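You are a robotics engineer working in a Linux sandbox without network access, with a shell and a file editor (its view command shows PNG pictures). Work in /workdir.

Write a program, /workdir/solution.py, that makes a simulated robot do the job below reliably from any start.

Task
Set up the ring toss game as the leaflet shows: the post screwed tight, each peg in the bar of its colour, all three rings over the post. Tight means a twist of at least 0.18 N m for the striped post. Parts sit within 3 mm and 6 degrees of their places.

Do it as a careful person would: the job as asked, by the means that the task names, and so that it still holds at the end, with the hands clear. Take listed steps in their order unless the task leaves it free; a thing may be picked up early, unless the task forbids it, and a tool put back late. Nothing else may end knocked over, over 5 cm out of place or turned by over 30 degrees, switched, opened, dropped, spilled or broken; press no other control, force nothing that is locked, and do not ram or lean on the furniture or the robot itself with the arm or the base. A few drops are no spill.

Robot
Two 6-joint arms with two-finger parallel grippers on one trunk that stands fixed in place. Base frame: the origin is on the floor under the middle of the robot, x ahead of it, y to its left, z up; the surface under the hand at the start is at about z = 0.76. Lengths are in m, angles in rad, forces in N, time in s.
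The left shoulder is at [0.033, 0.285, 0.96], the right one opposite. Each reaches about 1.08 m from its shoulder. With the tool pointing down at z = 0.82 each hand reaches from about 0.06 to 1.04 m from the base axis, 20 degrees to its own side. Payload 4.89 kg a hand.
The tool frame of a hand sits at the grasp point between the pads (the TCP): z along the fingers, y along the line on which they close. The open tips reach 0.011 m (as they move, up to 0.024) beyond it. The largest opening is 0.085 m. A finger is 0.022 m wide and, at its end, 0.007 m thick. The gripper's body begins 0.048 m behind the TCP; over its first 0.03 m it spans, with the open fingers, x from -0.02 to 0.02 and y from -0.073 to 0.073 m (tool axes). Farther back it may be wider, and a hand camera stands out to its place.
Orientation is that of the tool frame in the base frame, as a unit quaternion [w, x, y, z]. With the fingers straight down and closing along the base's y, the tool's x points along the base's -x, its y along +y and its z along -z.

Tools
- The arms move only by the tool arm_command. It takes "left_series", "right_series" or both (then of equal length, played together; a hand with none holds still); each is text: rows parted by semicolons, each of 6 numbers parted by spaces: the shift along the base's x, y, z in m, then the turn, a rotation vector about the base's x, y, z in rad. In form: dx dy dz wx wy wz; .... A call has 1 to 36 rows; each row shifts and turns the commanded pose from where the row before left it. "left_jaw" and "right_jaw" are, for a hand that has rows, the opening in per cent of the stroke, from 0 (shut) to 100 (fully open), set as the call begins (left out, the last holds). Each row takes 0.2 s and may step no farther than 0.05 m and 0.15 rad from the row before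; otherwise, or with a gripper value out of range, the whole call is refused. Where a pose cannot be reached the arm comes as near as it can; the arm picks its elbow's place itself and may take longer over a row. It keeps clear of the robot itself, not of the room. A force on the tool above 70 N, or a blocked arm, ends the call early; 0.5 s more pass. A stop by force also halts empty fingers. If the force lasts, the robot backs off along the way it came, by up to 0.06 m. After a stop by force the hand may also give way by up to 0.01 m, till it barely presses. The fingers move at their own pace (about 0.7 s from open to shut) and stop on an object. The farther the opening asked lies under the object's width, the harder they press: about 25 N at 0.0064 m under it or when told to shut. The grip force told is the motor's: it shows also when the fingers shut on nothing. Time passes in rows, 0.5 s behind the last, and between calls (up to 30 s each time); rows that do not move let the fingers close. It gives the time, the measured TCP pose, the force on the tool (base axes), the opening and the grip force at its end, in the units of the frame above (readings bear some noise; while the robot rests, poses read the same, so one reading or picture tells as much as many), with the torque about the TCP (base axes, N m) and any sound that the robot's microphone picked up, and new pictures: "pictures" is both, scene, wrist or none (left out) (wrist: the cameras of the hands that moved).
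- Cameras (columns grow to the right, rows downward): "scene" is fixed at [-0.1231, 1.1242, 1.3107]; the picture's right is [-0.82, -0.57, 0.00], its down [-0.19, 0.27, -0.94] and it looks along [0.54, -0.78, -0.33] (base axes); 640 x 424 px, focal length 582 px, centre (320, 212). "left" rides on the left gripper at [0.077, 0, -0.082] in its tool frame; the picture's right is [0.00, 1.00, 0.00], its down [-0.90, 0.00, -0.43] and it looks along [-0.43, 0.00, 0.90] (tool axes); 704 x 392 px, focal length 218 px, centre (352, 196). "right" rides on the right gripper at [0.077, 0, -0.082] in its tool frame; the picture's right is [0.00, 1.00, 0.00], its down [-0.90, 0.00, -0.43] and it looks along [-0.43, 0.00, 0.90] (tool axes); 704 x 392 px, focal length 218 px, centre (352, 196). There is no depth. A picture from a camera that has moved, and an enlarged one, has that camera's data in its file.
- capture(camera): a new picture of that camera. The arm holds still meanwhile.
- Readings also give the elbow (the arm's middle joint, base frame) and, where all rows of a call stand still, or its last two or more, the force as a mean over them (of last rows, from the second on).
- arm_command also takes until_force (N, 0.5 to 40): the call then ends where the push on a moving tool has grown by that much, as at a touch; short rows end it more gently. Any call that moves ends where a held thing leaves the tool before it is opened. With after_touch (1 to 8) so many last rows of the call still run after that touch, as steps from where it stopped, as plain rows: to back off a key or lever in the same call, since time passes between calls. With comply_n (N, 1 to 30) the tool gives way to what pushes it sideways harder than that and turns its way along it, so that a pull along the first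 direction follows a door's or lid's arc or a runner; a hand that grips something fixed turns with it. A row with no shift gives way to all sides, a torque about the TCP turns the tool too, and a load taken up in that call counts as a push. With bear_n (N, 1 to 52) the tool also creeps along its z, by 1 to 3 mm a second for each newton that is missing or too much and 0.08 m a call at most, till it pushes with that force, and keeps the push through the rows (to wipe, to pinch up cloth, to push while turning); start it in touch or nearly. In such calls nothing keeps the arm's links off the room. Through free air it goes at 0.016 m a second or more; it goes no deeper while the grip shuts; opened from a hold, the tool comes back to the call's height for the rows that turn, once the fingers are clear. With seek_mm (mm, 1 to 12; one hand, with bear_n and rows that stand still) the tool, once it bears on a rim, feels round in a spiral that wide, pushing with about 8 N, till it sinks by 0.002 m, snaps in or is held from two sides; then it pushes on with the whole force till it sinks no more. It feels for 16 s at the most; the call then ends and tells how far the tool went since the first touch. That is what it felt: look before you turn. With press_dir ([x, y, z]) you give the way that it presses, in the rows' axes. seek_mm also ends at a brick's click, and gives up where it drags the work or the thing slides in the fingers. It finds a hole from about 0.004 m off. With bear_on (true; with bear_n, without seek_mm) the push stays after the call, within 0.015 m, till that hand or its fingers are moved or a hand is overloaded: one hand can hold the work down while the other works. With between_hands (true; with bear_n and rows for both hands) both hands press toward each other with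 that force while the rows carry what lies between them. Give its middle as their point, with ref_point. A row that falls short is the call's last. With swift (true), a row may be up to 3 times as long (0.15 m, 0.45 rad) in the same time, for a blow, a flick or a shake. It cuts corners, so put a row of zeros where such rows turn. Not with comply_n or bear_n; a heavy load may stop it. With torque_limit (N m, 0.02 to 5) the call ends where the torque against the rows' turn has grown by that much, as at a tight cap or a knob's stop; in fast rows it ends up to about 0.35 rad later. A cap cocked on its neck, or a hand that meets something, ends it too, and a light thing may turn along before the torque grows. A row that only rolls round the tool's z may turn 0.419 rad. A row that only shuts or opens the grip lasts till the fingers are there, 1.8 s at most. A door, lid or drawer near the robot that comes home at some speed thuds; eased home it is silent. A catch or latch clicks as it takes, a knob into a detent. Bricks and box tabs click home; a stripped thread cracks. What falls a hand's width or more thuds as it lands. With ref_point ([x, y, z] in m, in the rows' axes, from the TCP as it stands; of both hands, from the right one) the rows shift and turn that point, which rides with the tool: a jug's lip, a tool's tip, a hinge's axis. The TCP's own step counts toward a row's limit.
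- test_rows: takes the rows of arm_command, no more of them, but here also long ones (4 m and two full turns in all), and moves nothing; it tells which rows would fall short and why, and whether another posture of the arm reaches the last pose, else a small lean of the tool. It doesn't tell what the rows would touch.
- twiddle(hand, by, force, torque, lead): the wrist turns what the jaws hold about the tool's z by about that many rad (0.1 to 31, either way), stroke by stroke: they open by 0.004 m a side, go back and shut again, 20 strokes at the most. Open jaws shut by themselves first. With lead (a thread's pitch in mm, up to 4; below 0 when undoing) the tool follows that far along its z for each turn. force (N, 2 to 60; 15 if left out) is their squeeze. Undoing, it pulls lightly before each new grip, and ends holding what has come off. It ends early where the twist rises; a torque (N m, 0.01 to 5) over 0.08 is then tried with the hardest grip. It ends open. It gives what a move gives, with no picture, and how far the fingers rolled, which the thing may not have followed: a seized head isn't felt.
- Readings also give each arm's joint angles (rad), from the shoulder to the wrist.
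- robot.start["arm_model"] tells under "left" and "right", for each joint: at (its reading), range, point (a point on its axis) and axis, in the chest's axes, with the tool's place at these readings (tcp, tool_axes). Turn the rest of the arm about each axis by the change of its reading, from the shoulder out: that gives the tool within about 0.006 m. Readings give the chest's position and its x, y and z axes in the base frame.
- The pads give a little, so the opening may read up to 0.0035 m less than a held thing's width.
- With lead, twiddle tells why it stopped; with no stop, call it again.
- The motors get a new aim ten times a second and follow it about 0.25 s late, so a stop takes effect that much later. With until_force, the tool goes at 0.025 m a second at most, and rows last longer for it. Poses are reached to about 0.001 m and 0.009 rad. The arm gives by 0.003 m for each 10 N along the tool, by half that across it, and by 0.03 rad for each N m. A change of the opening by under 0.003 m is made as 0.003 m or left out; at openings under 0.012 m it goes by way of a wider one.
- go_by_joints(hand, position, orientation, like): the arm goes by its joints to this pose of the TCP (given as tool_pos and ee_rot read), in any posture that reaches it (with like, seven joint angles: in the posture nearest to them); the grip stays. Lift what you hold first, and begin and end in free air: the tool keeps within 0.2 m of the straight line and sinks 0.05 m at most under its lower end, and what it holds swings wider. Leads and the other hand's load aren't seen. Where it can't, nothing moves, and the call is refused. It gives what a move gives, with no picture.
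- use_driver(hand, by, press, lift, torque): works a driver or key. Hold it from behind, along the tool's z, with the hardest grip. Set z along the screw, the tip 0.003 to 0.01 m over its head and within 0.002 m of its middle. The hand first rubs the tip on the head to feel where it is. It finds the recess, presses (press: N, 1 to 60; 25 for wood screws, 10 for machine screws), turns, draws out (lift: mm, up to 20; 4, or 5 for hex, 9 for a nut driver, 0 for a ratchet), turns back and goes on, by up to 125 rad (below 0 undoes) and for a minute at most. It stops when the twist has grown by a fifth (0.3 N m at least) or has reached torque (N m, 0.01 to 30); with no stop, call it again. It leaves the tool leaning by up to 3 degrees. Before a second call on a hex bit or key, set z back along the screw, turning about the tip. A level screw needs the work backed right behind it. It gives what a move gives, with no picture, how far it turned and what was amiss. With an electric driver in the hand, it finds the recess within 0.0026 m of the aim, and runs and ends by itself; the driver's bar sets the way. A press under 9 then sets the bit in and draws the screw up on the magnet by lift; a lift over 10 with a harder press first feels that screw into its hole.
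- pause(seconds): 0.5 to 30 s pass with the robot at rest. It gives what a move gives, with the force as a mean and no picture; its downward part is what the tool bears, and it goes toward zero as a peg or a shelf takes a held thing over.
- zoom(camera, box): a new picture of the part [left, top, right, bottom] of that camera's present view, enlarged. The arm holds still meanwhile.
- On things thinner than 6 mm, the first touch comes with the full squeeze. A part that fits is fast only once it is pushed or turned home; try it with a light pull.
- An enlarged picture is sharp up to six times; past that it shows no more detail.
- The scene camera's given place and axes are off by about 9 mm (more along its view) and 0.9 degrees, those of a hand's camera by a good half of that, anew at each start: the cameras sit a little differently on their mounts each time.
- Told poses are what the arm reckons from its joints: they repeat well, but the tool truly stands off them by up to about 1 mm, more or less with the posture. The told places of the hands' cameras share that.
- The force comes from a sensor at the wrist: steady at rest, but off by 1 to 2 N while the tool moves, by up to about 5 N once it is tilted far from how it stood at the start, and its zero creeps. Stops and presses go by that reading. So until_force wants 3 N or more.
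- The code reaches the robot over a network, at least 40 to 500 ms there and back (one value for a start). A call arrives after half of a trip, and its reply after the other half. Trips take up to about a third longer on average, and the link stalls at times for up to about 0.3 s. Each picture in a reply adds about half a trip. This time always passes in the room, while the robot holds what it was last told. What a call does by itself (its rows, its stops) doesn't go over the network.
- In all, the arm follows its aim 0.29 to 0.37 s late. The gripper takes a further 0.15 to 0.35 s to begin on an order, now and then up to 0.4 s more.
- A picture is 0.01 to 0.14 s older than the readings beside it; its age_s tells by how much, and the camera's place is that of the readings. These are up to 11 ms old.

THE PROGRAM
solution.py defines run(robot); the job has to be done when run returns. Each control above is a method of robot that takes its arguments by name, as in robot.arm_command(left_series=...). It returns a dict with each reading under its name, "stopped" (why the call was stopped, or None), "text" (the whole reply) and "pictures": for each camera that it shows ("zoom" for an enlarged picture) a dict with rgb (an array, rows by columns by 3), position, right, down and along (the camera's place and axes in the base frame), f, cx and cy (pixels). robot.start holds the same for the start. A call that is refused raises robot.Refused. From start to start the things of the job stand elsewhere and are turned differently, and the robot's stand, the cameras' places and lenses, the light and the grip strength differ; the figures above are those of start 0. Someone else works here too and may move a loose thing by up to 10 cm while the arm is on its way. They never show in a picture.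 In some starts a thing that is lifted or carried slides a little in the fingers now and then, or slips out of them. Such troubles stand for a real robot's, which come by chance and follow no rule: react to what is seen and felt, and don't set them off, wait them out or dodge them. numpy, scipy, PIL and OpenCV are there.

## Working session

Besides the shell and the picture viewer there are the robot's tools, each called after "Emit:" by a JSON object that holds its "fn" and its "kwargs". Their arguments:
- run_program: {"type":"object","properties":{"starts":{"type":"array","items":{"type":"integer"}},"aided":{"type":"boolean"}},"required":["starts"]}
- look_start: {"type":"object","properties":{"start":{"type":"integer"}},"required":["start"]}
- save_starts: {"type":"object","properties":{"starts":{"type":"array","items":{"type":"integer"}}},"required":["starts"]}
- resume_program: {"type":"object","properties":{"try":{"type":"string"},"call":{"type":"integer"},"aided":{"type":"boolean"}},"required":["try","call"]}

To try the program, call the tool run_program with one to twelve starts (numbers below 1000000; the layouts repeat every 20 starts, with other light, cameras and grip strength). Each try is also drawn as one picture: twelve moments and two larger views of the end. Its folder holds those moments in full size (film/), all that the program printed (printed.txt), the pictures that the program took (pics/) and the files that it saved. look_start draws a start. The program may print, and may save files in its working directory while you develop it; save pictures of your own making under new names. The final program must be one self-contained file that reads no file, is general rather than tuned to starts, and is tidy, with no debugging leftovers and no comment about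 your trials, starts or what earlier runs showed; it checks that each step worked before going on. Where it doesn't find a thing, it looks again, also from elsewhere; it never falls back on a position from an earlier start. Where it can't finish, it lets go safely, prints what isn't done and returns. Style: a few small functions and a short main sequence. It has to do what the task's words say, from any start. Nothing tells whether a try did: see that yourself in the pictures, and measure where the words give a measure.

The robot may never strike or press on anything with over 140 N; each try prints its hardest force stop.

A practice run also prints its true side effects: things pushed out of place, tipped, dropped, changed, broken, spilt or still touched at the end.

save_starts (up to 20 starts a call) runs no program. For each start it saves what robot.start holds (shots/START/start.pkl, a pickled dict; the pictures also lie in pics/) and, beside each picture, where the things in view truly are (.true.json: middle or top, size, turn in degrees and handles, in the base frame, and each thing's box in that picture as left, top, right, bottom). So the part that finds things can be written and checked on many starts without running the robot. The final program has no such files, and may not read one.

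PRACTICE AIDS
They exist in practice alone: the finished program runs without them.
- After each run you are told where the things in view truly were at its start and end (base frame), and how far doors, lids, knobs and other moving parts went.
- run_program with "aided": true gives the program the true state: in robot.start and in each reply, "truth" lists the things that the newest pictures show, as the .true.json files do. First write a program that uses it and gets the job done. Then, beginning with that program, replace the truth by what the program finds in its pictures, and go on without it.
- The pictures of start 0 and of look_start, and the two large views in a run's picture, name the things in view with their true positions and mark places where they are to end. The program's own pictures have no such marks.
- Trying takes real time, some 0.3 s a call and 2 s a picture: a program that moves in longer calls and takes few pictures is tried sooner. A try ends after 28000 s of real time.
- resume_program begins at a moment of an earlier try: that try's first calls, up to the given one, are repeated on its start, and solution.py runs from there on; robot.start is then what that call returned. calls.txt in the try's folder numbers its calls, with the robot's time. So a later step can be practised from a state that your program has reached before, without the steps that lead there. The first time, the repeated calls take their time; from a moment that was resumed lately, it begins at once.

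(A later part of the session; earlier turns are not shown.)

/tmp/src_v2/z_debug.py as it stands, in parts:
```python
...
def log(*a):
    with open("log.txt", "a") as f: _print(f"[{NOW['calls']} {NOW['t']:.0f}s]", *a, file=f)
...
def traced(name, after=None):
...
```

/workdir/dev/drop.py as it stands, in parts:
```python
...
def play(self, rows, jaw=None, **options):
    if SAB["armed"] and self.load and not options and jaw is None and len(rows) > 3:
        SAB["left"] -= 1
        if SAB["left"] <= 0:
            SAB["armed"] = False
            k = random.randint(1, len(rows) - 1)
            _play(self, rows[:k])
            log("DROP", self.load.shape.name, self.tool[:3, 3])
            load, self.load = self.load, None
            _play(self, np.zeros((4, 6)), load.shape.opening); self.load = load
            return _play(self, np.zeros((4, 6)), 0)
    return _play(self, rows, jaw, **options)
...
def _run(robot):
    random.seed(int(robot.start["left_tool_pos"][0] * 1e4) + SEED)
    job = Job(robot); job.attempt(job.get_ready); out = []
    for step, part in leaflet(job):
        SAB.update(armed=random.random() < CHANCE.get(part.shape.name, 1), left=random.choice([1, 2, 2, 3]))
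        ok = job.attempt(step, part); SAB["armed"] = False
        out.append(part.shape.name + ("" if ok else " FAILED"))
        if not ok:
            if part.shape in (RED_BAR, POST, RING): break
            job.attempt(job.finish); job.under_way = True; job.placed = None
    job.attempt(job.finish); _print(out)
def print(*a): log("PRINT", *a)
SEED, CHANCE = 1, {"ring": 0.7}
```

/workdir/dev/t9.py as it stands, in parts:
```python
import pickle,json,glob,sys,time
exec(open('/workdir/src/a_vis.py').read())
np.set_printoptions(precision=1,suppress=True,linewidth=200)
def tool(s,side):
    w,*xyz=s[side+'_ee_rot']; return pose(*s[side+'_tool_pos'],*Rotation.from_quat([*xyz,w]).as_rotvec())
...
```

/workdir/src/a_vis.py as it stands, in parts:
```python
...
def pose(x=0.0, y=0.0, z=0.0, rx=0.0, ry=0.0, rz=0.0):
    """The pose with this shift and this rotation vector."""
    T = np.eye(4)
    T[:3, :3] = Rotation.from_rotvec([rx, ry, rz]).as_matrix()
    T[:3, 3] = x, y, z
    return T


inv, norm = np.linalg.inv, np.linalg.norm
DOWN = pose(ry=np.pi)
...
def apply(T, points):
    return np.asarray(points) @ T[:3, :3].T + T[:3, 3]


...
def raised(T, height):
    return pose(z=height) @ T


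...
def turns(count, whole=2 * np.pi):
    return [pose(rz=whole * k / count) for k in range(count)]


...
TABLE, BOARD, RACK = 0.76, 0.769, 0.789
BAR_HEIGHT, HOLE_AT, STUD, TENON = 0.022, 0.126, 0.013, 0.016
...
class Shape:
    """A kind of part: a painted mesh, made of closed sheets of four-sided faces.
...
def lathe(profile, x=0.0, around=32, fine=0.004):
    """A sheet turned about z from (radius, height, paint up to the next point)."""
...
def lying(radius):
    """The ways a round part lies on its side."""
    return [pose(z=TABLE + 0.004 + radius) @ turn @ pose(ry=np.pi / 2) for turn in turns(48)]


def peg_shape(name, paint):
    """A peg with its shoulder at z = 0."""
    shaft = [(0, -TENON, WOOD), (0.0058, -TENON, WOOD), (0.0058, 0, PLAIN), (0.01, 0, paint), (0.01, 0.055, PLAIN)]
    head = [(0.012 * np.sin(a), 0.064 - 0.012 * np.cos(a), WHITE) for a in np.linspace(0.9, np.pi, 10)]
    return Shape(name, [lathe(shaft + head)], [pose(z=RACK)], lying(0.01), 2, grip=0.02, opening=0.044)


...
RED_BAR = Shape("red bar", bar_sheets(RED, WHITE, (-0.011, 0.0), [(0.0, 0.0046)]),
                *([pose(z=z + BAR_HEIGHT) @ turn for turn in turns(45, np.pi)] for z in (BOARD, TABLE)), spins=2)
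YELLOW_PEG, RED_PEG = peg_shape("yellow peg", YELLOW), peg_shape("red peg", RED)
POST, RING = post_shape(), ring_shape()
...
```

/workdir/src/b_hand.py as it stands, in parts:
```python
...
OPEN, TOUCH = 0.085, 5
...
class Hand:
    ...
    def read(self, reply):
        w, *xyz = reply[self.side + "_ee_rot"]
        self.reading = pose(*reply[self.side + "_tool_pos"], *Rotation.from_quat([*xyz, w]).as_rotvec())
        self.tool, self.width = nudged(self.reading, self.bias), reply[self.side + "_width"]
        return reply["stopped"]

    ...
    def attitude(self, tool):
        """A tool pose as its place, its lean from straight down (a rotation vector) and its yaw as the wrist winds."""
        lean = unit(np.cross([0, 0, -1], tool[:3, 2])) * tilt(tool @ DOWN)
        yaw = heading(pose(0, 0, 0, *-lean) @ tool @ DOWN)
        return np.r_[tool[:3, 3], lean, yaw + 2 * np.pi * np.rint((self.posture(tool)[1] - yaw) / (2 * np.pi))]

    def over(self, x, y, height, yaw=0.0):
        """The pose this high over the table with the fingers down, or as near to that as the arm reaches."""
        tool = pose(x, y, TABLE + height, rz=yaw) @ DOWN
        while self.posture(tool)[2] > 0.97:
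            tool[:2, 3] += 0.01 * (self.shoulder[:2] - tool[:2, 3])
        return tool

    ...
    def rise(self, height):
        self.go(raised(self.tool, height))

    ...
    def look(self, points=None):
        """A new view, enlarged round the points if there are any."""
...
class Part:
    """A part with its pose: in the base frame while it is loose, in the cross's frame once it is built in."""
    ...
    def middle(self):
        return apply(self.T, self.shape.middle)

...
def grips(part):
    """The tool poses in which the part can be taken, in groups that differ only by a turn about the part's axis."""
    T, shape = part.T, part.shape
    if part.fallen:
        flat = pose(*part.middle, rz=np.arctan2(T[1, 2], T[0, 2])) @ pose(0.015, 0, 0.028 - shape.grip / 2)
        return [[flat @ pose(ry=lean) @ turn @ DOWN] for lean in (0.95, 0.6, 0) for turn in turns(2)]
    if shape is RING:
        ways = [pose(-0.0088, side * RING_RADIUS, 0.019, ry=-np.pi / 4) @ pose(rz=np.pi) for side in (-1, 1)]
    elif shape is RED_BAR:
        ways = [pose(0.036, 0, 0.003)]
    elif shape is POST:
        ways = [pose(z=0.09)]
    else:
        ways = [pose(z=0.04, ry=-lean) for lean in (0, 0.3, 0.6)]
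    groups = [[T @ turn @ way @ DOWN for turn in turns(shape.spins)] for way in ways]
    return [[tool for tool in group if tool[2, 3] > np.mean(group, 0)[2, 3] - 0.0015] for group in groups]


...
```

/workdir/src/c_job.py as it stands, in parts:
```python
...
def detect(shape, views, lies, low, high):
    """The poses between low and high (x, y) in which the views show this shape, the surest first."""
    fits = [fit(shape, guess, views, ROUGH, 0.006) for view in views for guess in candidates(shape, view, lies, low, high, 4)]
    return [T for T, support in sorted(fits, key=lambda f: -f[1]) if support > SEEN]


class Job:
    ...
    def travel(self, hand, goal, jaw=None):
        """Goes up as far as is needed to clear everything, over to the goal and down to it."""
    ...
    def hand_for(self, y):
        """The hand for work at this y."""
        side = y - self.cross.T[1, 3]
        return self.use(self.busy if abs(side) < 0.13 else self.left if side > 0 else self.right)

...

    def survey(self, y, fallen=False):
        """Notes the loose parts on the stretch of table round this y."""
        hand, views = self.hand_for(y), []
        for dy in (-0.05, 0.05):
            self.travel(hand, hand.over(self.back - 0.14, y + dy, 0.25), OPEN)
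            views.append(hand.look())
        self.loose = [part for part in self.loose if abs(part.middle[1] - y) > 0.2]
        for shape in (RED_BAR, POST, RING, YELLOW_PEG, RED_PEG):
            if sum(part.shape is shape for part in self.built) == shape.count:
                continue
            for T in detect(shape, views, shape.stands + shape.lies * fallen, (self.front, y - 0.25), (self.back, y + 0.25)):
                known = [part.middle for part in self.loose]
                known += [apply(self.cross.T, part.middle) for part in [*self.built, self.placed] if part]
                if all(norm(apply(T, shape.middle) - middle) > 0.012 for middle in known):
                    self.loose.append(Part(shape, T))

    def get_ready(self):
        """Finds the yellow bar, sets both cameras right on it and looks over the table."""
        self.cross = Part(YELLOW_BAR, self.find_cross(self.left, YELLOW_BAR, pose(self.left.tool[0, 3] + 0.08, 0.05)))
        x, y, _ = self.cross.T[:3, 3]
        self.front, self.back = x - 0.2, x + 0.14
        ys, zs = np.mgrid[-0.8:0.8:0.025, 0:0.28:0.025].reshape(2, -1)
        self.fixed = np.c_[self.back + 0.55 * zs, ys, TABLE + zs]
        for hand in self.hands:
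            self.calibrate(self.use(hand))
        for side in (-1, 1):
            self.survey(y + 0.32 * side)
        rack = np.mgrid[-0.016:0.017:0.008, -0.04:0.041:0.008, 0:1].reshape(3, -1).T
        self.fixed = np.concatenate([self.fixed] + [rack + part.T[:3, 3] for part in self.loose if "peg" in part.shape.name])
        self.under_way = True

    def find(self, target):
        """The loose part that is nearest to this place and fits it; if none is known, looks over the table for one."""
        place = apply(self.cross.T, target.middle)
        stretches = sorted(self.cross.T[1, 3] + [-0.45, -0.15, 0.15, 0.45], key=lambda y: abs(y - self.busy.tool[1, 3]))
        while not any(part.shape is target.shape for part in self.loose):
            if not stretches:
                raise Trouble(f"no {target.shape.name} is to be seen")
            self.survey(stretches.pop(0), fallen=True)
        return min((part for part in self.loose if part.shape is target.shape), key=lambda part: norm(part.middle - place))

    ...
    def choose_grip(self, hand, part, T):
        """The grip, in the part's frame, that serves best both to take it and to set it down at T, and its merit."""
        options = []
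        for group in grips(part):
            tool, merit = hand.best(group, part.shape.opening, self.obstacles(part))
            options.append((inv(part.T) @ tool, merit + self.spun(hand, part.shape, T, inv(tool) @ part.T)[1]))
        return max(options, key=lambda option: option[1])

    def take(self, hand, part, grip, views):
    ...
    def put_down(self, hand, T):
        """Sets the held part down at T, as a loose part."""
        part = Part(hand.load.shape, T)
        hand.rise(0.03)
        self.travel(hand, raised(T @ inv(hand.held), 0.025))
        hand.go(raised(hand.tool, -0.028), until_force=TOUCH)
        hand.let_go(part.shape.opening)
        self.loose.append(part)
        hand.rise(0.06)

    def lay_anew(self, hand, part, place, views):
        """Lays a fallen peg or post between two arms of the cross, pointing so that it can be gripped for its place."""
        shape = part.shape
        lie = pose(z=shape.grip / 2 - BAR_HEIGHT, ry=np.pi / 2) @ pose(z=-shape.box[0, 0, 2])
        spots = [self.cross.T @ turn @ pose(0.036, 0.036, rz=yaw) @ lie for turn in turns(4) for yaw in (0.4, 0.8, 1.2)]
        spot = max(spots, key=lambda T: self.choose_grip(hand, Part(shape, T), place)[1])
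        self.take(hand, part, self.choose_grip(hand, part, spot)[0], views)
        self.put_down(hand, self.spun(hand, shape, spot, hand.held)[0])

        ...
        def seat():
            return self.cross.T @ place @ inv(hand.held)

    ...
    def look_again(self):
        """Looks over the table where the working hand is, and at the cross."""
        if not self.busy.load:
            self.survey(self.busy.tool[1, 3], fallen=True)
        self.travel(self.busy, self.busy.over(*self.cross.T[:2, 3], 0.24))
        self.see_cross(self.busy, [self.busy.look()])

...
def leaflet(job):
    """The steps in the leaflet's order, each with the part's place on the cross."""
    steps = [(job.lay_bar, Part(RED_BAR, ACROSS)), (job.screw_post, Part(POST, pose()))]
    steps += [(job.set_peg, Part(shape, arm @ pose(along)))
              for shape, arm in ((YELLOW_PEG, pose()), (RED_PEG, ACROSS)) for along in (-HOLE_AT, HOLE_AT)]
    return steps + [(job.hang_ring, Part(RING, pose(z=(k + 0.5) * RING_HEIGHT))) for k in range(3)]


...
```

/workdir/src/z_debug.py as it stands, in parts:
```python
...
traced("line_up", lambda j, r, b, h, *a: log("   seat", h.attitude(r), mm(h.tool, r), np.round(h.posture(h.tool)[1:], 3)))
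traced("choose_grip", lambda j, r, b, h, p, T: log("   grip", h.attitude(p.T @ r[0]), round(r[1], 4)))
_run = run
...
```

```bash
cd /workdir; awk '/^\[(4[0-9]|[5-9][0-9]) /' runs/016_start22/log.txt | cut -c1-220 | head -40; echo ...;  awk '/^\[(18[0-9]|19[0-9]|2[0-9][0-9]|3[0-9][0-9]) /' runs/016_start22/log.txt | cut -c1-240 | grep -v "fit see_cross" | head -80
```

```text
[40 88s]     arm_command l {'left_jaw': 0.0} [0.7173, 0.2031, 0.7942] 0.036 [-0.2, -0.5, 0.7] 26.8  
[43 95s] DROP red bar [0.7288 0.0246 0.9448]
[45 100s]     arm_command l {'left_jaw': 0.0} [0.7286, 0.0243, 0.9447] 0.0 [0.1, 0.2, -0.1] 20.2  
[45 100s] PRINT A step failed: the red bar slipped out of the fingers.
[49 104s] survey [0.02] red bar [0.696 0.016 0.789] tilt 0.11; post [0.625 0.165 0.829]
[51 115s]    fit see_cross base [19] [ 0.7106 -0.0828  0.7823] [ 1.9  1.2  0.3 -0.  -0.   0.3] 0.72
[51 115s] lay_bar red bar
[53 117s]    part red bar 20 [0.6968 0.017  0.7995] 0.12 [0.96 0.96]
[53 117s]    grip [ 0.6628  0.0067  0.8063 -0.0803  0.0869  0.     -2.8403] 0.0044
[57 129s]    part red bar 21 [0.6969 0.0172 0.7992] 0.12 [0.96 0.95]
[59 132s]    part red bar 22 [0.697  0.0173 0.7992] 0.12 [0.96 0.92]
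[60 135s]     arm_command l {'left_jaw': 0.0} [0.6633, 0.0073, 0.806] 0.036 [0.0, -0.1, 0.5] 27.0  
[66 154s]    fit see_cross base [23] [ 0.7098 -0.0835  0.7819] [-0.7 -0.7 -0.4  0.   0.  -0. ] 0.92
[66 154s]    held 23 [ 0.3 -0.5  0.2  0.  -0.2 -0. ] [0.88 0.31 0.3  0.73 0.75 0.32 0.32 0.28 0.1 ]
[68 156s]    fit see_cross base [24] [ 0.7096 -0.0836  0.7821] [-0.2 -0.1  0.2  0.   0.   0. ] 0.91
[68 156s]    held 24 [ 0.  -0.   0.1 -0.  -0.   0. ] [0.88 0.36 0.27 0.74 0.75 0.31 0.34 0.3  0.1 ]
[68 156s]    seat [ 0.7356 -0.0587  0.785   0.0023  0.0021  0.      0.7658] [  0.1   0.1 -30.    0.3   0.2  -0. ] [1.22  0.885]
[69 158s]     arm_command l {'until_force': 5} [0.7359, -0.0589, 0.7999] 0.036 [0.1, 0.2, -1.6] 26.8 row 3 (left hand): TOUCH 
[70 162s]     arm_command l {'bear_n': 10, 'seek_mm': 2} [0.7357, -0.0581, 0.7866] 0.036 [0.2, -0.5, 1.3] 26.7 row 4 (left hand): it sank and bears again, or is held from two sides; the commanded pose is now the measured
[76 173s]    fit see_cross base [25, 26] [ 0.7094 -0.0824  0.7821] [-0.2  1.3  0.  -0.  -0.  -0.4] 0.82
[76 173s]    INSPECT red bar [-0.   0.2  0.2  0.  -0.  -0. ] 0.87
[76 173s] screw_post post
[78 177s]    part post 27 [0.625  0.1651 0.7678] 0.0 [0.69 0.68]
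[78 177s]    grip [ 0.625   0.165   0.8578  0.0005 -0.0002  0.     -0.0073] 0.0299
[81 181s]    part post 28 [0.6248 0.1651 0.7685] 0.0 [0.76 0.79]
[83 185s]    part post 29 [0.6247 0.165  0.7691] 0.0 [0.78 0.83]
[84 187s]     arm_command l {'left_jaw': 0.0} [0.6238, 0.1646, 0.8594] 0.0287 [0.6, -0.3, 0.1] 26.9  
[84 187s] steady right
[87 195s]    fit see_cross base [30] [ 0.7084 -0.0839  0.782 ] [-1.  -1.5 -0.1 -0.   0.  -0.5] 0.91
[90 199s]    fit see_cross base [31] [ 0.7086 -0.0841  0.7821] [ 0.1 -0.2  0.1 -0.   0.  -0.1] 0.88
[92 204s]     arm_command r {'right_jaw': 0.0} [0.6181, -0.1678, 0.7889] 0.036 [0.3, -0.5, 0.5] 26.8  
[93 205s] DROP post [0.6241 0.1647 0.8811]
[95 209s]     arm_command l {'left_jaw': 0.0} [0.6237, 0.1648, 0.8816] 0.0287 [-0.3, 0.0, -0.1] 27.1  
[98 214s]    fit see_cross base [32] [ 0.7095 -0.0829  0.782 ] [ 0.9  1.1 -0.1  0.  -0.1  0.3] 0.78
[98 214s]    held 32 [ 1.1 -0.  21.1 -0.1  0.2 -0. ] [0.08 0.5  0.53 0.23 0.23 0.11 0.2  0.14 0.11]
...
[180 580s]     arm_command r {'right_jaw': 0.0} [0.6132, -0.3381, 0.8291] 0.0201 [-0.1, 0.1, 0.6] 26.3  
[183 585s] DROP yellow peg [ 0.7478 -0.2173  0.8893]
[185 590s]     arm_command r {'right_jaw': 0.0} [0.7494, -0.2167, 0.8895] 0.0 [0.0, -0.2, 0.4] 21.6  
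[185 590s] PRINT A step failed: the yellow peg slipped out of the fingers.
[191 598s] survey [-0.22] ring [ 0.76  -0.34   0.779]; red peg [ 0.612 -0.273  0.819]
[193 604s] set_peg yellow peg
[197 609s] survey [-0.23] red peg [ 0.608 -0.471  0.82 ]; ring [ 0.761 -0.34   0.778]; red peg [ 0.613 -0.273  0.819]
[202 625s] survey [0.07] ring [0.763 0.302 0.778]; ring [0.759 0.265 0.778]
[207 638s] survey [-0.53] ring [ 0.762 -0.487  0.779]; ring [ 0.763 -0.339  0.776]; red peg [ 0.609 -0.471  0.82 ]
[212 647s] survey [0.37] ring [0.758 0.265 0.779]
[212 647s] PRINT A step failed: no yellow peg is to be seen.
[216 652s] survey [0.42] ring [0.759 0.265 0.777]
[218 659s] set_peg yellow peg
[223 671s] survey [-0.23] red peg [ 0.609 -0.471  0.82 ]; ring [ 0.761 -0.34   0.777]; red peg [ 0.613 -0.273  0.819]
[228 686s] survey [0.07] ring [0.758 0.264 0.78 ]
[233 699s] survey [-0.53] ring [ 0.762 -0.486  0.778]; ring [ 0.763 -0.34   0.777]; red peg [ 0.609 -0.471  0.819]
[238 708s] survey [0.37] ring [0.758 0.266 0.779]
[238 708s] PRINT A step failed: no yellow peg is to be seen.
[242 713s] survey [0.42] ring [0.759 0.265 0.777]
[244 720s] set_peg yellow peg
[249 732s] survey [-0.23] red peg [ 0.609 -0.471  0.819]; ring [ 0.761 -0.34   0.776]; red peg [ 0.613 -0.273  0.818]
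[254 748s] survey [0.07] ring [0.758 0.265 0.779]
[259 761s] survey [-0.53] ring [ 0.762 -0.487  0.779]; ring [ 0.762 -0.34   0.778]; red peg [ 0.609 -0.471  0.82 ]
[264 770s] survey [0.37] ring [0.758 0.266 0.779]
[264 770s] PRINT A step failed: no yellow peg is to be seen.
[268 776s] survey [0.42] ring [0.758 0.265 0.778]; ring [0.754 0.27  0.788]
[270 783s] set_peg yellow peg
[274 788s] survey [0.07] ring [0.754 0.27  0.788]; ring [0.758 0.265 0.779]
[279 802s] survey [-0.23] red peg [ 0.609 -0.471  0.82 ]; ring [ 0.761 -0.34   0.778]; red peg [ 0.612 -0.273  0.819]
[284 815s] survey [0.37] ring [0.758 0.266 0.779]
[289 824s] survey [-0.53] ring [ 0.762 -0.486  0.778]; ring [ 0.763 -0.34   0.777]; red peg [ 0.609 -0.471  0.819]
[289 824s] PRINT A step failed: no yellow peg is to be seen.
[293 830s] survey [-0.48] red peg [ 0.612 -0.273  0.819]; ring [ 0.762 -0.486  0.778]; ring [ 0.763 -0.34   0.777]; red peg [ 0.609 -0.471  0.818]
[295 836s] set_peg yellow peg
[297 839s]    part yellow peg 103 [ 0.7473 -0.2175  0.7775] 0.0 [0.67 0.67]
[297 839s]    grip [ 0.7473 -0.2175  0.8175 -0.0001  0.      0.     -0.0063] 0.0299
[300 844s]    part yellow peg 104 [ 0.7478 -0.2177  0.7767] 0.0 [0.7  0.76]
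[302 848s]    part yellow peg 105 [ 0.7478 -0.2177  0.7767] 0.0 [0.68 0.58]
[303 850s]     arm_command r {'right_jaw': 0.0} [0.7487, -0.2162, 0.8167] 0.0196 [0.1, 0.3, 0.6] 26.9  
[307 855s]    held 106 [-0.   0.2  0.1  0.   0.   0. ] [0.33 0.34 0.33 0.34 0.26 0.   0.22 0.25 0.24]
[309 856s]    held 107 [-0.1 -0.   0.1 -0.  -0.1 -0. ] [0.29 0.28 0.24 0.32 0.26 0.17 0.24 0.31 0.18]
[309 856s]    seat [ 0.7933 -0.1759  0.8217  0.0087  0.0085  0.     -0.0465] [ -0.2   0.1 -23.3  -0.2  -0.2  -0.2] [-0.186  0.827]
[310 858s]     arm_command r {'until_force': 5} [0.7945, -0.175, 0.8376] 0.0196 [-0.3, -0.3, 1.0] 27.0 row 2 (right hand): TOUCH 
[311 860s]     arm_command r {'bear_n': 10} [0.7947, -0.175, 0.8299] 0.0196 [-0.1, 0.3, 0.1] 27.0  
[312 861s]     arm_command r {'bear_n': 13} [0.7944, -0.1747, 0.8228] 0.0196 [-2.8, -0.6, 14.1] 27.2  
[320 875s]    INSPECT yellow peg [-0.1  0.2  0.9 -0.  -0.2 -0. ] 0.73
[320 875s] set_peg red peg
[322 879s]    part red peg 110 [ 0.613  -0.2734  0.7891] 0.0 [0.91 0.91]
[322 879s]    grip [ 0.613  -0.2734  0.8291  0.0002 -0.      0.     -0.0017] 0.0299
[325 884s]    part red peg 111 [ 0.6131 -0.2735  0.7894] 0.0 [0.88 0.82]
[327 888s]    part red peg 112 [ 0.6134 -0.2735  0.7889] 0.0 [0.79 0.64]
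[328 890s]     arm_command r {'right_jaw': 0.0} [0.6146, -0.2722, 0.8297] 0.0201 [0.0, 0.5, 0.7] 26.7  
[331 894s] DROP red peg [ 0.6145 -0.2213  0.8746]
[333 899s]     arm_command r {'right_jaw': 0.0} [0.6155, -0.2199, 0.8754] 0.0 [0.2, 0.4, 2.3] 19.1  
[333 899s] PRINT A step failed: the red peg slipped out of the fingers.
[339 907s] survey [-0.22] ring [ 0.761 -0.34   0.777]
[341 912s] set_peg red peg
[343 917s]    part red peg 116 [ 0.6085 -0.4715  0.7891] 0.0 [0.89 0.9 ]
[343 917s]    grip [ 0.6085 -0.4716  0.8291  0.0001 -0.0002  0.     -0.0003] 0.0299
[346 922s]    part red peg 117 [ 0.6087 -0.4718  0.7889] 0.0 [0.87 0.82]
[348 926s]    part red peg 118 [ 0.6089 -0.4718  0.7885] 0.0 [0.79 0.65]
[349 928s]     arm_command r {'right_jaw': 0.0} [0.6094, -0.4703, 0.8289] 0.0201 [-0.1, 0.6, 0.5] 27.2  
[354 936s]    held 119 [-0.3 -0.1  0.5 -0.  -0.  -0. ] [0.49 0.28 0.18 0.6  0.21 0.   0.26 0.31 0.21]
[356 938s]    held 120 [-0.2 -0.   0.5  0.  -0.1 -0. ] [0.37 0.38 0.28 0.51 0.3  0.   0.23 0.28 0.17]
[358 940s]    held 121 [ 0.1 -0.  -0.1 -0.   0.   0. ] [0.42 0.39 0.27 0.55 0.25 0.2  0.25 0.31 0.17]
[358 940s]    seat [ 0.615  -0.1697  0.8235 -0.0003  0.0095  0.     -0.0414] [ -0.    0.4 -22.6   0.3  -0.1   0. ] [-0.245  0.629]
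[360 944s]     arm_command r {'bear_n': 13} [0.6164, -0.168, 0.8218] 0.0201 [-2.8, -0.7, 12.1] 26.8  
[368 958s]    INSPECT red peg [ 0.2  0.4 -0.   0.  -0.2 -0. ] 0.67
[368 958s] set_peg red peg
[372 964s] survey [-0.23] ring [ 0.761 -0.34   0.778]; red peg [ 0.724 -0.186  0.772] tilt 1.59
[374 969s]    part red peg 126 [ 0.7192 -0.2158  0.7712] 1.57 [0.85 0.79]
[374 969s]    grip [ 0.726  -0.1713  0.7891 -0.9391  0.1436  0.      1.4191] -0.0277
[374 969s]    grip [ 0.8141 -0.1105  0.7875  0.      0.      0.      2.7199] -0.0587
[374 969s]    grip [ 0.8194 -0.0869  0.7875 -0.     -0.     -0.     -0.0217] -0.1285
[374 969s]    grip [ 0.8151 -0.063   0.7876  0.     -0.      0.      0.3783] -0.1291
[374 969s]    grip [ 0.7343  0.0228  0.7881 -0.      0.      0.     -1.9925] -0.0457
[374 969s]    grip [ 0.7107  0.0281  0.7881 -0.      0.      0.     -1.5925] -0.0425
[374 969s]    grip [ 0.6868  0.0238  0.7882 -0.8828 -0.3509 -0.      1.9491] -0.0098
[374 969s]    grip [ 0.601  -0.0569  0.7881 -0.2456 -0.5474 -0.     -0.4217] -0.0051
[374 969s]    grip [ 0.5957 -0.0806  0.7881 -0.013  -0.5999 -0.     -0.0217] 0.0164
```

```bash
cd /workdir; awk '/^\[(22[6-9]|2[3-5][0-9]) /' runs/016_start34/log.txt | cut -c1-200 | grep -v "fit see_cross" | head -22; echo ...;  awk '/^\[(37[4-9]|3[89][0-9]|4[0-3][0-9]) /' runs/016_start22/log.txt | cut -c1-200 | grep -v "fit see_cross" | tail -n +10 | head -60; for s in 34 32 22; do grep -A9 "^\[[0-9]* [0-9]*s\] hang_ring" runs/016_start$s/log.txt >/dev/null; grep -c "pushed" runs/016_start$s/log.txt; done
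```

```text
[226 694s]    part red peg 74 [ 0.6553 -0.1418  0.7893] 0.0 [0.79 0.62]
[227 697s]     arm_command r {'right_jaw': 0.0} [0.6553, -0.1409, 0.8296] 0.02 [0.3, 0.1, -0.1] 23.6  
[230 703s] DROP red peg [ 0.6519 -0.0239  0.8754]
[232 708s]     arm_command r {'right_jaw': 0.0} [0.652, -0.0232, 0.8753] 0.022 [-0.5, -0.4, -0.7] 23.3  
[234 711s]     arm_command r {'until_force': 5} [0.6515, -0.0032, 0.8733] 0.022 [0.5, 0.2, -0.8] 24.1 row 3 (right hand): TOUCH 
[234 711s] PRINT A step failed: something is in the right hand's way.
[237 716s] set_peg red peg
[241 724s]    held 76 [0. 0. 0. 0. 0. 0.] [0.14 0.16 0.2  0.   0.18 0.   0.   0.18 0.1 ]
[244 728s]    held 77 [0. 0. 0. 0. 0. 0.] [0.13 0.18 0.2  0.   0.15 0.   0.   0.15 0.1 ]
[244 728s]    seat [ 0.6517 -0.0053  0.824  -0.0017  0.006   0.     -0.0407] [ -0.3  -0.3 -23.5  -0.3   0.2  -0.2] [-0.462  0.764]
[245 731s]     arm_command r {'until_force': 5} [0.6513, -0.0048, 0.8307] 0.02 [0.1, 0.9, -1.1] 23.5 row 3 (right hand): TOUCH 
[246 733s]     arm_command r {'bear_n': 13} [0.6517, -0.0046, 0.8258] 0.02 [-2.4, 0.3, 13.6] 23.6  
[254 750s]    INSPECT red peg [ 0.3  0.2  0.6  0.2 -0.3 -0. ] 0.64
[254 750s] set_peg red peg
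[256 755s]    part red peg 80 [ 0.6507 -0.3395  0.7903] 0.0 [0.92 0.94]
[256 755s]    grip [ 0.6507 -0.3395  0.8303 -0.0016 -0.6    -0.     -0.0028] 0.0171
[259 762s]    part red peg 81 [ 0.6511 -0.3396  0.789 ] 0.0 [0.75 0.61]
...
[374 969s]    grip [ 0.5957 -0.0806  0.7881 -0.013  -0.5999 -0.     -0.0217] 0.0164
[374 969s]    grip [ 0.6    -0.1044  0.788   0.2216 -0.5576  0.      0.3783] -0.0039
[374 969s]    grip [ 0.6807 -0.1903  0.7876  0.5474 -0.2456  0.      1.1491] -0.0037
[374 969s]    grip [ 0.7044 -0.1956  0.7875  0.9498 -0.0206  0.     -1.5925] -0.0047
[374 969s]    grip [ 0.7282 -0.1913  0.7875  0.8828  0.3509  0.     -1.1925] -0.0014
[374 969s]    grip [ 0.726  -0.1713  0.7891 -0.      0.      0.     -1.7225] -0.0065
[377 986s]    part red peg 127 [ 0.7199 -0.2159  0.7689] 1.54 [0.84 0.74]
[378 990s]     arm_command r {'until_force': 5} [0.7271, -0.1704, 0.7933] 0.044 [-0.7, 0.3, -0.1] 0.1 row 6 (right hand): TOUCH 
[378 990s] PRINT A step failed: something is in the right hand's way.
[385 1003s] survey [-0.17] ring [ 0.76  -0.339  0.779]; red peg [ 0.724 -0.186  0.771] tilt 1.55
[387 1008s] set_peg red peg
[389 1010s]    part red peg 131 [ 0.7197 -0.2161  0.7697] 1.54 [0.9  0.84]
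[389 1010s]    grip [ 0.7261 -0.1715  0.7886 -0.9405  0.1343  0.      1.4289] -0.0282
[389 1010s]    grip [ 0.8163 -0.1084  0.7881  0.      0.      0.      2.7379] -0.0609
[389 1010s]    grip [ 0.8212 -0.0846  0.7882 -0.     -0.     -0.     -0.0037] -0.1277
[389 1010s]    grip [ 0.8164 -0.0608  0.7882  0.     -0.      0.      0.3963] -0.1284
[389 1010s]    grip [ 0.7341  0.0235  0.7887 -0.      0.      0.     -1.9745] -0.0457
[389 1010s]    grip [ 0.7104  0.0284  0.7887 -0.      0.      0.     -1.5745] -0.0426
[389 1010s]    grip [ 0.6866  0.0237  0.7888 -0.8764 -0.3667 -0.      1.9671] -0.0097
[389 1010s]    grip [ 0.6023 -0.0586  0.7887 -0.2357 -0.5518 -0.     -0.4037] -0.005
[389 1010s]    grip [ 0.5974 -0.0823  0.7887 -0.0022 -0.6    -0.     -0.0037] 0.0165
[389 1010s]    grip [ 0.6021 -0.1061  0.7886  0.2316 -0.5535  0.      0.3963] -0.0039
[389 1010s]    grip [ 0.6844 -0.1905  0.7882  0.5518 -0.2357  0.      1.1671] -0.0045
[389 1010s]    grip [ 0.7081 -0.1954  0.7881  0.95   -0.0035  0.     -1.5745] -0.0028
[389 1010s]    grip [ 0.7319 -0.1906  0.7881  0.8764  0.3667  0.     -1.1745] -0.0014
[389 1010s]    grip [ 0.7261 -0.1715  0.7886 -0.      0.      0.     -1.7127] -0.0044
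[392 1027s]    part red peg 132 [ 0.7198 -0.216   0.7688] 1.53 [0.88 0.78]
[394 1030s]    part red peg 133 [ 0.7199 -0.216   0.769 ] 1.54 [0.84 0.72]
[395 1033s]     arm_command r {'right_jaw': 0.0} [0.728, -0.1701, 0.7889] 0.0201 [-0.1, 0.4, 0.1] 26.5  
[398 1041s] DROP red peg [ 0.5994 -0.084   0.9032]
[400 1046s]     arm_command r {'right_jaw': 0.0} [0.6008, -0.0826, 0.9038] 0.0 [0.4, 0.3, 0.0] 20.9  
[400 1046s] PRINT A step failed: the red peg slipped out of the fingers.
[406 1054s] survey [-0.08] red peg [ 0.615 -0.083  0.771] tilt 1.55
[408 1059s] set_peg red peg
[410 1061s]    part red peg 137 [ 0.6444 -0.0854  0.7696] 1.5 [0.82 0.77]
[410 1061s]    grip [ 0.5995 -0.0834  0.7896 -0.0273 -0.5994 -0.     -0.0455] 0.0171
[413 1067s]    part red peg 138 [ 0.6448 -0.0852  0.7695] 1.54 [0.87 0.92]
[415 1071s]    part red peg 139 [ 0.645  -0.0853  0.7694] 1.55 [0.83 0.83]
[416 1074s]     arm_command r {'right_jaw': 0.0} [0.6009, -0.0817, 0.7891] 0.0196 [-0.3, 0.8, 0.1] 26.8  
[421 1090s]    held 140 [-0.   0.3  0.1  0.   0.   0. ] [0.65 0.46 0.22 0.52 0.44 0.42 0.53 0.56 0.46]
[423 1091s]    held 141 [-0.  -0.  -0.1  0.  -0.   0. ] [0.52 0.4  0.   0.39 0.44 0.42 0.46 0.54 0.49]
[425 1093s]    held 142 [ 0.  0. -0.  0.  0.  0.] [0.56 0.41 0.   0.38 0.44 0.36 0.49 0.58 0.49]
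[427 1095s]    held 143 [ 0. -0.  0. -0.  0. -0.] [0.55 0.43 0.   0.41 0.46 0.4  0.51 0.53 0.49]
[427 1095s]    seat [ 0.8015 -0.0146  0.8273  0.9132  0.0994  0.     -1.4638] [ -0.5   0.3 -22.6  -0.   -0.   -0.1] [-1.561  0.835]
[428 1096s]     arm_command r {'until_force': 5} [0.8025, -0.0125, 0.8437] 0.0196 [0.2, -0.5, 1.0] 26.6 row 2 (right hand): TOUCH 
[429 1098s]     arm_command r {'bear_n': 10} [0.8025, -0.0128, 0.8366] 0.0196 [0.3, -1.8, 0.6] 26.4  
[430 1099s]     arm_command r {'bear_n': 13} [0.8028, -0.0126, 0.8288] 0.0196 [-2.3, -2.0, 12.7] 27.2  
[437 1116s]    INSPECT red peg [ 0.4  0.1  0.3  0.1 -0.2 -0. ] 0.73
[437 1116s] hang_ring ring
[439 1121s]    part ring 146 [ 0.7615 -0.3398  0.7774] 0.0 [0.7  0.69]
[439 1121s]    grip [ 0.7249 -0.3499  0.7964  0.785   0.0275  0.     -1.5359] 0.0041
4
5
3
```

```bash
cd /workdir; cp -r src /tmp/src_v3; python3 - <<'E'
import re
def sub(f,a,b):
    s=open(f).read(); assert s.count(a)==1,(a,s.count(a)); open(f,'w').write(s.replace(a,b))
sub('src/a_vis.py','''    return Shape(name, [lathe(shaft + head)], [pose(z=RACK)], lying(0.01), 2, grip=0.02, opening=0.044)''',
'''    lies = lying(0.01) + [pose(z=TABLE + TENON + 0.004)]
    return Shape(name, [lathe(shaft + head)], [pose(z=RACK)], lies, 2, grip=0.02, opening=0.044)''')
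sub('src/b_hand.py','''        flat = pose(*part.middle, rz=np.arctan2(T[1, 2], T[0, 2])) @ pose(0.015, 0, 0.028 - shape.grip / 2)
        return [[flat @ pose(ry=lean) @ turn @ DOWN] for lean in (0.95, 0.6, 0) for turn in turns(2)]''',
'''        flat = pose(*part.middle, rz=np.arctan2(T[1, 2], T[0, 2])) @ pose(z=0.028 - shape.grip / 2)
        return [[flat @ pose(0.015 * np.sign(lean), ry=lean) @ turn @ DOWN]
                for lean in (0.95, 0.6, 0, -0.6) for turn in turns(2)]''')
s=open('src/c_job.py').read()
a=s.index('    def survey(self'); b=s.index('    def get_ready')
s=s[:a]+'''    def known(self):
        """All the parts whose places are known, in the base frame."""
        return self.loose + [Part(part.shape, self.cross.T @ part.T) for part in [*self.built, self.placed] if part]

    def survey(self, y):
        """Notes the loose parts on the stretch of table round this y; once the job is under way, also fallen ones."""
        hand, views = self.hand_for(y), []
        for dy in (-0.05, 0.05):
            self.travel(hand, hand.over(self.back - 0.14, y + dy, 0.25), OPEN)
            views.append(hand.look())
        self.loose = [part for part in self.loose if abs(part.middle[1] - y) > 0.2]
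        for fallen, shape in product(range(1 + self.under_way), (RED_BAR, POST, RING, YELLOW_PEG, RED_PEG)):
            if sum(part.shape is shape for part in self.known()) < shape.count:
                lies, back = (shape.lies, self.back + 0.06) if fallen else (shape.stands, self.back)
                for T in detect(shape, views, lies, (self.front, y - 0.25), (back, y + 0.25)):
                    if all(norm(apply(T, shape.middle) - part.middle) > 0.016 for part in self.known()):
                        self.loose.append(Part(shape, T))

'''+s[b:]
s=s.replace('self.survey(stretches.pop(0), fallen=True)','self.survey(stretches.pop(0))').replace('self.survey(self.busy.tool[1, 3], fallen=True)','self.survey(self.busy.tool[1, 3])')
open('src/c_job.py','w').write(s)
sub('src/c_job.py','''        spot = max(spots, key=lambda T: self.choose_grip(hand, Part(shape, T), place)[1])
        self.take(hand, part, self.choose_grip(hand, part, spot)[0], views)''',
'''        spot = max(spots, key=lambda T: self.choose_grip(hand, part, T)[1] + self.choose_grip(hand, Part(shape, T), place)[1])
        self.take(hand, part, self.choose_grip(hand, part, spot)[0], views)''')
sub('src/c_job.py','''        hand.rise(0.03)
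        self.travel(hand, raised(seat(), height + 0.018))''','''        hand.rise(0.04)
        self.travel(hand, raised(seat(), height + 0.018))''')
sub('src/z_debug.py',', fallen=True)',')')
sub('src/z_debug.py','''traced("choose_grip", lambda j, r, b, h, p, T: log("   grip", h.attitude(p.T @ r[0]), round(r[1], 4)))''',
'''traced("choose_grip", lambda j, r, b, h, p, T: sys._getframe(2).f_code.co_name != "<lambda>" and log("   grip", h.attitude(p.T @ r[0]), round(r[1], 4)))
traced("lay_anew")''')
E
cat > dev/drop_post.py <<'E'
exec(open('/dev/null').read())
E
python3 - <<'E'
s=open('/workdir/dev/drop.py').read()
s=s.replace("for step, part in leaflet(job):","for step, part in leaflet(job)[:2]:").replace("left=random.choice([1, 2, 2, 3])","left=2").replace('SEED, CHANCE = 1, {"ring": 0.7}','SEED, CHANCE = 1, {"red bar": 0}').replace("k = random.randint(1, len(rows) - 1)","k = random.randint(len(rows) // 4, 3 * len(rows) // 4)")
open('/workdir/dev/drop_post.py','w').write(s)
E
sh dev/build.sh /workdir/dev/drop_post.py
```

```text
1149 solution.py
```

Emit:
{"fn": "run_program", "kwargs": {"starts": [0,1,2,3,7,8]}}

```text
start 0: the program ran to its end; ended at 511 s after 170 calls; force stops 0; side effects: none; picture: runs/017_start0/film.png
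truly, at the start (base frame, m): yellow base bar middle [0.64, 0.038, 0.777], turned 171.0 degrees; red cross bar middle [0.642, 0.409, 0.78], turned -49.0 degrees; red peg middle [0.577, -0.166, 0.818], turned -90.0 degrees; yellow peg middle [0.577, -0.232, 0.818], turned -90.0 degrees; yellow peg middle [0.577, -0.298, 0.818], turned -90.0 degrees; red peg middle [0.577, -0.364, 0.818], turned -90.0 degrees; lifebuoy ring middle [0.708, 0.483, 0.777], turned -91.0 degrees; lifebuoy ring middle [0.726, -0.195, 0.777], turned -155.0 degrees; lifebuoy ring middle [0.699, -0.408, 0.776], turned 112.0 degrees; striped post middle [0.574, 0.341, 0.828], turned -91.0 degrees; peg board middle [0.662, -0.265, 0.774], turned -90.0 degrees; striped menu card middle [0.877, -0.404, 0.799], turned -121.0 degrees; wrapped lifebuoy biscuit middle [0.894, -0.537, 0.831], turned -119.0 degrees; bar board middle [0.642, 0.409, 0.771], turned -91.0 degrees; wrapped lifebuoy biscuit middle [0.895, -0.536, 0.813], turned -122.0 degrees; wrapped whale biscuit middle [0.954, -0.435, 0.831], turned -119.0 degrees
truly, at the end (base frame, m): yellow base bar middle [0.641, 0.034, 0.778], turned 170.0 degrees; red cross bar middle [0.641, 0.034, 0.771], turned -55.0 degrees; red peg middle [0.577, -0.166, 0.818], turned -90.0 degrees; yellow peg middle [0.577, -0.232, 0.818], turned -90.0 degrees; yellow peg middle [0.577, -0.298, 0.818], turned -90.0 degrees; red peg middle [0.577, -0.364, 0.818], turned -90.0 degrees; lifebuoy ring middle [0.708, 0.483, 0.777], turned -91.0 degrees; lifebuoy ring middle [0.726, -0.195, 0.777], turned -155.0 degrees; lifebuoy ring middle [0.699, -0.408, 0.776], turned 112.0 degrees; striped post middle [0.641, 0.034, 0.841], turned -178.0 degrees;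 bar board middle [0.642, 0.409, 0.771], turned -91.0 degrees; peg board middle [0.662, -0.265, 0.774], turned -90.0 degrees; side plate middle [0.63, -0.69, 0.77], turned -90.0 degrees; wrapped whale biscuit middle [0.847, 0.597, 0.813], turned -54.0 degrees; wrapped whale biscuit middle [0.849, 0.598, 0.795], turned -56.0 degrees; side plate middle [0.63, 0.79, 0.77], turned -90.0 degrees
['red bar', 'post']

start 1: the program ran to its end; ended at 490 s after 129 calls; force stops 0; side effects: none; picture: runs/017_start1/film.png
truly, at the start (base frame, m): yellow base bar middle [0.71, 0.089, 0.777], turned 172.0 degrees; red cross bar middle [0.686, 0.428, 0.78], turned -48.0 degrees; red peg middle [0.63, -0.119, 0.818], turned -90.0 degrees; yellow peg middle [0.63, -0.185, 0.818], turned -90.0 degrees; yellow peg middle [0.63, -0.251, 0.818], turned -90.0 degrees; red peg middle [0.63, -0.317, 0.818], turned -90.0 degrees; lifebuoy ring middle [0.75, 0.503, 0.777], turned -90.0 degrees; lifebuoy ring middle [0.744, -0.181, 0.777], turned -105.0 degrees; lifebuoy ring middle [0.766, -0.36, 0.776], turned 23.0 degrees; striped post middle [0.62, 0.358, 0.828], turned -90.0 degrees; peg board middle [0.715, -0.218, 0.774], turned -90.0 degrees; bar board middle [0.686, 0.428, 0.771], turned -90.0 degrees; striped menu card middle [0.927, -0.354, 0.799], turned -121.0 degrees
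truly, at the end (base frame, m): yellow base bar middle [0.71, 0.088, 0.778], turned 171.0 degrees; red cross bar middle [0.71, 0.088, 0.771], turned -54.0 degrees; red peg middle [0.63, -0.119, 0.818], turned -90.0 degrees; yellow peg middle [0.63, -0.185, 0.818], turned -90.0 degrees; yellow peg middle [0.63, -0.251, 0.818], turned -90.0 degrees; red peg middle [0.63, -0.317, 0.818], turned -90.0 degrees; lifebuoy ring middle [0.75, 0.503, 0.777], turned -90.0 degrees; lifebuoy ring middle [0.744, -0.181, 0.777], turned -105.0 degrees; lifebuoy ring middle [0.766, -0.36, 0.776], turned 23.0 degrees; striped post middle [0.71, 0.088, 0.841], turned -110.0 degrees; bar board middle [0.686, 0.428, 0.771], turned -90.0 degrees; peg board middle [0.715, -0.218, 0.774], turned -90.0 degrees; wrapped whale biscuit middle [0.898, 0.647, 0.813], turned -54.0 degrees; side plate middle [0.68, -0.64, 0.77], turned -90.0 degrees; striped menu card middle [0.927, -0.354, 0.799], turned -121.0 degrees; side plate middle [0.68, 0.84, 0.77], turned -90.0 degrees
['red bar', 'post']

start 2: the program ran to its end; ended at 454 s after 130 calls; force stops 0; side effects: none; picture: runs/017_start2/film.png
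truly, at the start (base frame, m): yellow base bar middle [0.71, -0.083, 0.777], turned -91.0 degrees; red cross bar middle [0.695, 0.231, 0.78], turned -51.0 degrees; red peg middle [0.614, -0.273, 0.818], turned -91.0 degrees; yellow peg middle [0.612, -0.339, 0.818], turned -91.0 degrees; yellow peg middle [0.611, -0.405, 0.818], turned -91.0 degrees; red peg middle [0.609, -0.471, 0.818], turned -91.0 degrees; lifebuoy ring middle [0.763, 0.302, 0.777], turned -93.0 degrees; lifebuoy ring middle [0.763, -0.339, 0.777], turned 69.0 degrees; lifebuoy ring middle [0.763, -0.485, 0.777], turned -179.0 degrees; striped post middle [0.625, 0.165, 0.828], turned -93.0 degrees; peg board middle [0.697, -0.374, 0.774], turned -91.0 degrees; striped menu card middle [0.927, -0.504, 0.799], turned -121.0 degrees; bar board middle [0.695, 0.231, 0.771], turned -93.0 degrees; wrapped lifebuoy biscuit middle [0.944, -0.637, 0.831], turned -119.0 degrees; wrapped whale biscuit middle [1.004, -0.535, 0.831], turned -119.0 degrees; wrapped lifebuoy biscuit middle [0.945, -0.636, 0.813], turned -122.0 degrees
truly, at the end (base frame, m): yellow base bar middle [0.711, -0.083, 0.778], turned -91.0 degrees; red cross bar middle [0.711, -0.083, 0.771], turned 45.0 degrees; red peg middle [0.614, -0.273, 0.818], turned -91.0 degrees; yellow peg middle [0.612, -0.339, 0.818], turned -91.0 degrees; yellow peg middle [0.611, -0.405, 0.818], turned -91.0 degrees; red peg middle [0.609, -0.471, 0.818], turned -91.0 degrees; lifebuoy ring middle [0.763, 0.302, 0.777], turned -93.0 degrees; lifebuoy ring middle [0.763, -0.339, 0.777], turned 69.0 degrees; lifebuoy ring middle [0.763, -0.485, 0.777], turned -179.0 degrees; striped post middle [0.711, -0.083, 0.841], turned -154.0 degrees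; bar board middle [0.695, 0.231, 0.771], turned -93.0 degrees; peg board middle [0.697, -0.374, 0.774], turned -91.0 degrees; side plate middle [0.68, -0.79, 0.77], turned -90.0 degrees; wrapped whale biscuit middle [0.897, 0.497, 0.813], turned -54.0 degrees; striped menu card middle [0.927, -0.504, 0.799], turned -121.0 degrees; wrapped lifebuoy biscuit middle [0.944, -0.637, 0.831], turned -119.0 degrees
['red bar', 'post']

start 3: the program ran to its end; ended at 447 s after 131 calls; force stops 0; side effects: none; picture: runs/017_start3/film.png
truly, at the start (base frame, m): yellow base bar middle [0.732, -0.024, 0.777], turned 81.0 degrees; red cross bar middle [0.748, 0.306, 0.78], turned -45.0 degrees; red peg middle [0.672, -0.234, 0.818], turned -93.0 degrees; yellow peg middle [0.668, -0.3, 0.818], turned -93.0 degrees; yellow peg middle [0.665, -0.366, 0.818], turned -93.0 degrees; red peg middle [0.661, -0.432, 0.818], turned -93.0 degrees; lifebuoy ring middle [0.808, 0.385, 0.777], turned -87.0 degrees; lifebuoy ring middle [0.795, -0.274, 0.777], turned -73.0 degrees; lifebuoy ring middle [0.772, -0.447, 0.777], turned 23.0 degrees; striped post middle [0.686, 0.233, 0.828], turned -87.0 degrees; peg board middle [0.751, -0.337, 0.774], turned -93.0 degrees; bar board middle [0.748, 0.306, 0.771], turned -87.0 degrees
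truly, at the end (base frame, m): yellow base bar middle [0.732, -0.024, 0.778], turned 80.0 degrees; red cross bar middle [0.732, -0.024, 0.771], turned 36.0 degrees; red peg middle [0.672, -0.234, 0.818], turned -93.0 degrees; yellow peg middle [0.668, -0.3, 0.818], turned -93.0 degrees; yellow peg middle [0.665, -0.366, 0.818], turned -93.0 degrees; red peg middle [0.661, -0.432, 0.818], turned -93.0 degrees; lifebuoy ring middle [0.808, 0.385, 0.777], turned -87.0 degrees; lifebuoy ring middle [0.795, -0.274, 0.777], turned -73.0 degrees; lifebuoy ring middle [0.772, -0.447, 0.777], turned 23.0 degrees; striped post middle [0.732, -0.024, 0.841], turned -129.0 degrees; peg board middle [0.751, -0.337, 0.774], turned -93.0 degrees; bar board middle [0.748, 0.306, 0.771], turned -87.0 degrees; side plate middle [0.73, -0.74, 0.77], turned -90.0 degrees; side plate middle [0.73, 0.74, 0.77], turned -90.0 degrees
['red bar', 'post']

start 7: the program ran to its end; ended at 451 s after 122 calls; force stops 0; side effects: none; picture: runs/017_start7/film.png
truly, at the start (base frame, m): yellow base bar middle [0.605, -0.025, 0.777], turned -91.0 degrees; red cross bar middle [0.597, 0.324, 0.78], turned -45.0 degrees; red peg middle [0.519, -0.208, 0.818], turned -91.0 degrees; yellow peg middle [0.518, -0.274, 0.818], turned -91.0 degrees; yellow peg middle [0.516, -0.34, 0.818], turned -91.0 degrees; red peg middle [0.515, -0.406, 0.818], turned -91.0 degrees; lifebuoy ring middle [0.656, 0.403, 0.777], turned -87.0 degrees; lifebuoy ring middle [0.663, -0.299, 0.777], turned 121.0 degrees; lifebuoy ring middle [0.633, -0.438, 0.777], turned -163.0 degrees; striped post middle [0.535, 0.25, 0.828], turned -87.0 degrees; bar board middle [0.597, 0.324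, 0.771], turned -87.0 degrees; peg board middle [0.602, -0.309, 0.774], turned -91.0 degrees; striped menu card middle [0.844, 0.356, 0.802], turned -55.0 degrees; ring toss leaflet middle [0.87, -0.02, 0.893], turned -90.0 degrees; wrapped sailboat biscuit middle [0.936, 0.353, 0.831], turned -54.0 degrees; wrapped whale biscuit middle [0.869, 0.451, 0.831], turned -53.0 degrees
truly, at the end (base frame, m): yellow base bar middle [0.601, -0.025, 0.778], turned -90.0 degrees; red cross bar middle [0.601, -0.025, 0.771], turned 46.0 degrees; red peg middle [0.519, -0.208, 0.818], turned -91.0 degrees; yellow peg middle [0.518, -0.274, 0.818], turned -91.0 degrees; yellow peg middle [0.516, -0.34, 0.818], turned -91.0 degrees; red peg middle [0.515, -0.406, 0.818], turned -91.0 degrees; lifebuoy ring middle [0.656, 0.403, 0.777], turned -87.0 degrees; lifebuoy ring middle [0.663, -0.299, 0.777], turned 121.0 degrees; lifebuoy ring middle [0.633, -0.438, 0.777], turned -163.0 degrees; striped post middle [0.601, -0.025, 0.841], turned -132.0 degrees; bar board middle [0.597, 0.324, 0.771], turned -87.0 degrees; peg board middle [0.602, -0.309, 0.774], turned -91.0 degrees; side plate middle [0.58, -0.74, 0.77], turned -90.0 degrees; wrapped whale biscuit middle [0.797, 0.547, 0.813], turned -54.0 degrees; wrapped whale biscuit middle [0.8, 0.547, 0.795], turned -56.0 degrees; striped menu card middle [0.827, -0.454, 0.799], turned -121.0 degrees
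['red bar', 'post']

start 8: the program ran to its end; ended at 461 s after 123 calls; force stops 0; side effects: none; picture: runs/017_start8/film.png
truly, at the start (base frame, m): yellow base bar middle [0.749, 0.048, 0.777], turned 12.0 degrees; red cross bar middle [0.752, 0.349, 0.78], turned -52.0 degrees; red peg middle [0.656, -0.189, 0.818], turned -87.0 degrees; yellow peg middle [0.66, -0.255, 0.818], turned -87.0 degrees; yellow peg middle [0.664, -0.321, 0.818], turned -87.0 degrees; red peg middle [0.668, -0.387, 0.818], turned -87.0 degrees; lifebuoy ring middle [0.82, 0.42, 0.777], turned -94.0 degrees; lifebuoy ring middle [0.733, -0.195, 0.777], turned 95.0 degrees; lifebuoy ring middle [0.829, -0.358, 0.777], turned 90.0 degrees; striped post middle [0.682, 0.283, 0.828], turned -94.0 degrees; bar board middle [0.752, 0.349, 0.771], turned -94.0 degrees; peg board middle [0.747, -0.283, 0.774], turned -87.0 degrees; striped menu card middle [0.994, 0.406, 0.802], turned -55.0 degrees; ring toss leaflet middle [1.02, 0.03, 0.893], turned -90.0 degrees; wrapped whale biscuit middle [1.019, 0.501, 0.831], turned -53.0 degrees; wrapped sailboat biscuit middle [1.086, 0.403, 0.831], turned -54.0 degrees
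truly, at the end (base frame, m): yellow base bar middle [0.751, 0.045, 0.778], turned 12.0 degrees; red cross bar middle [0.751, 0.045, 0.771], turned -32.0 degrees; red peg middle [0.656, -0.189, 0.818], turned -87.0 degrees; yellow peg middle [0.66, -0.255, 0.818], turned -87.0 degrees; yellow peg middle [0.664, -0.321, 0.818], turned -87.0 degrees; red peg middle [0.668, -0.387, 0.818], turned -87.0 degrees; lifebuoy ring middle [0.82, 0.42, 0.777], turned -94.0 degrees; lifebuoy ring middle [0.733, -0.195, 0.777], turned 95.0 degrees; lifebuoy ring middle [0.829, -0.358, 0.777], turned 90.0 degrees; striped post middle [0.751, 0.045, 0.841], turned -126.0 degrees; peg board middle [0.747, -0.283, 0.774], turned -87.0 degrees; bar board middle [0.752, 0.349, 0.771], turned -94.0 degrees; wrapped whale biscuit middle [0.948, 0.597, 0.813], turned -54.0 degrees; side plate middle [0.73, -0.69, 0.77], turned -90.0 degrees; wrapped whale biscuit middle [0.95, 0.597, 0.795], turned -56.0 degrees; side plate middle [0.73, 0.79, 0.77], turned -90.0 degrees
['red bar', 'post']
```

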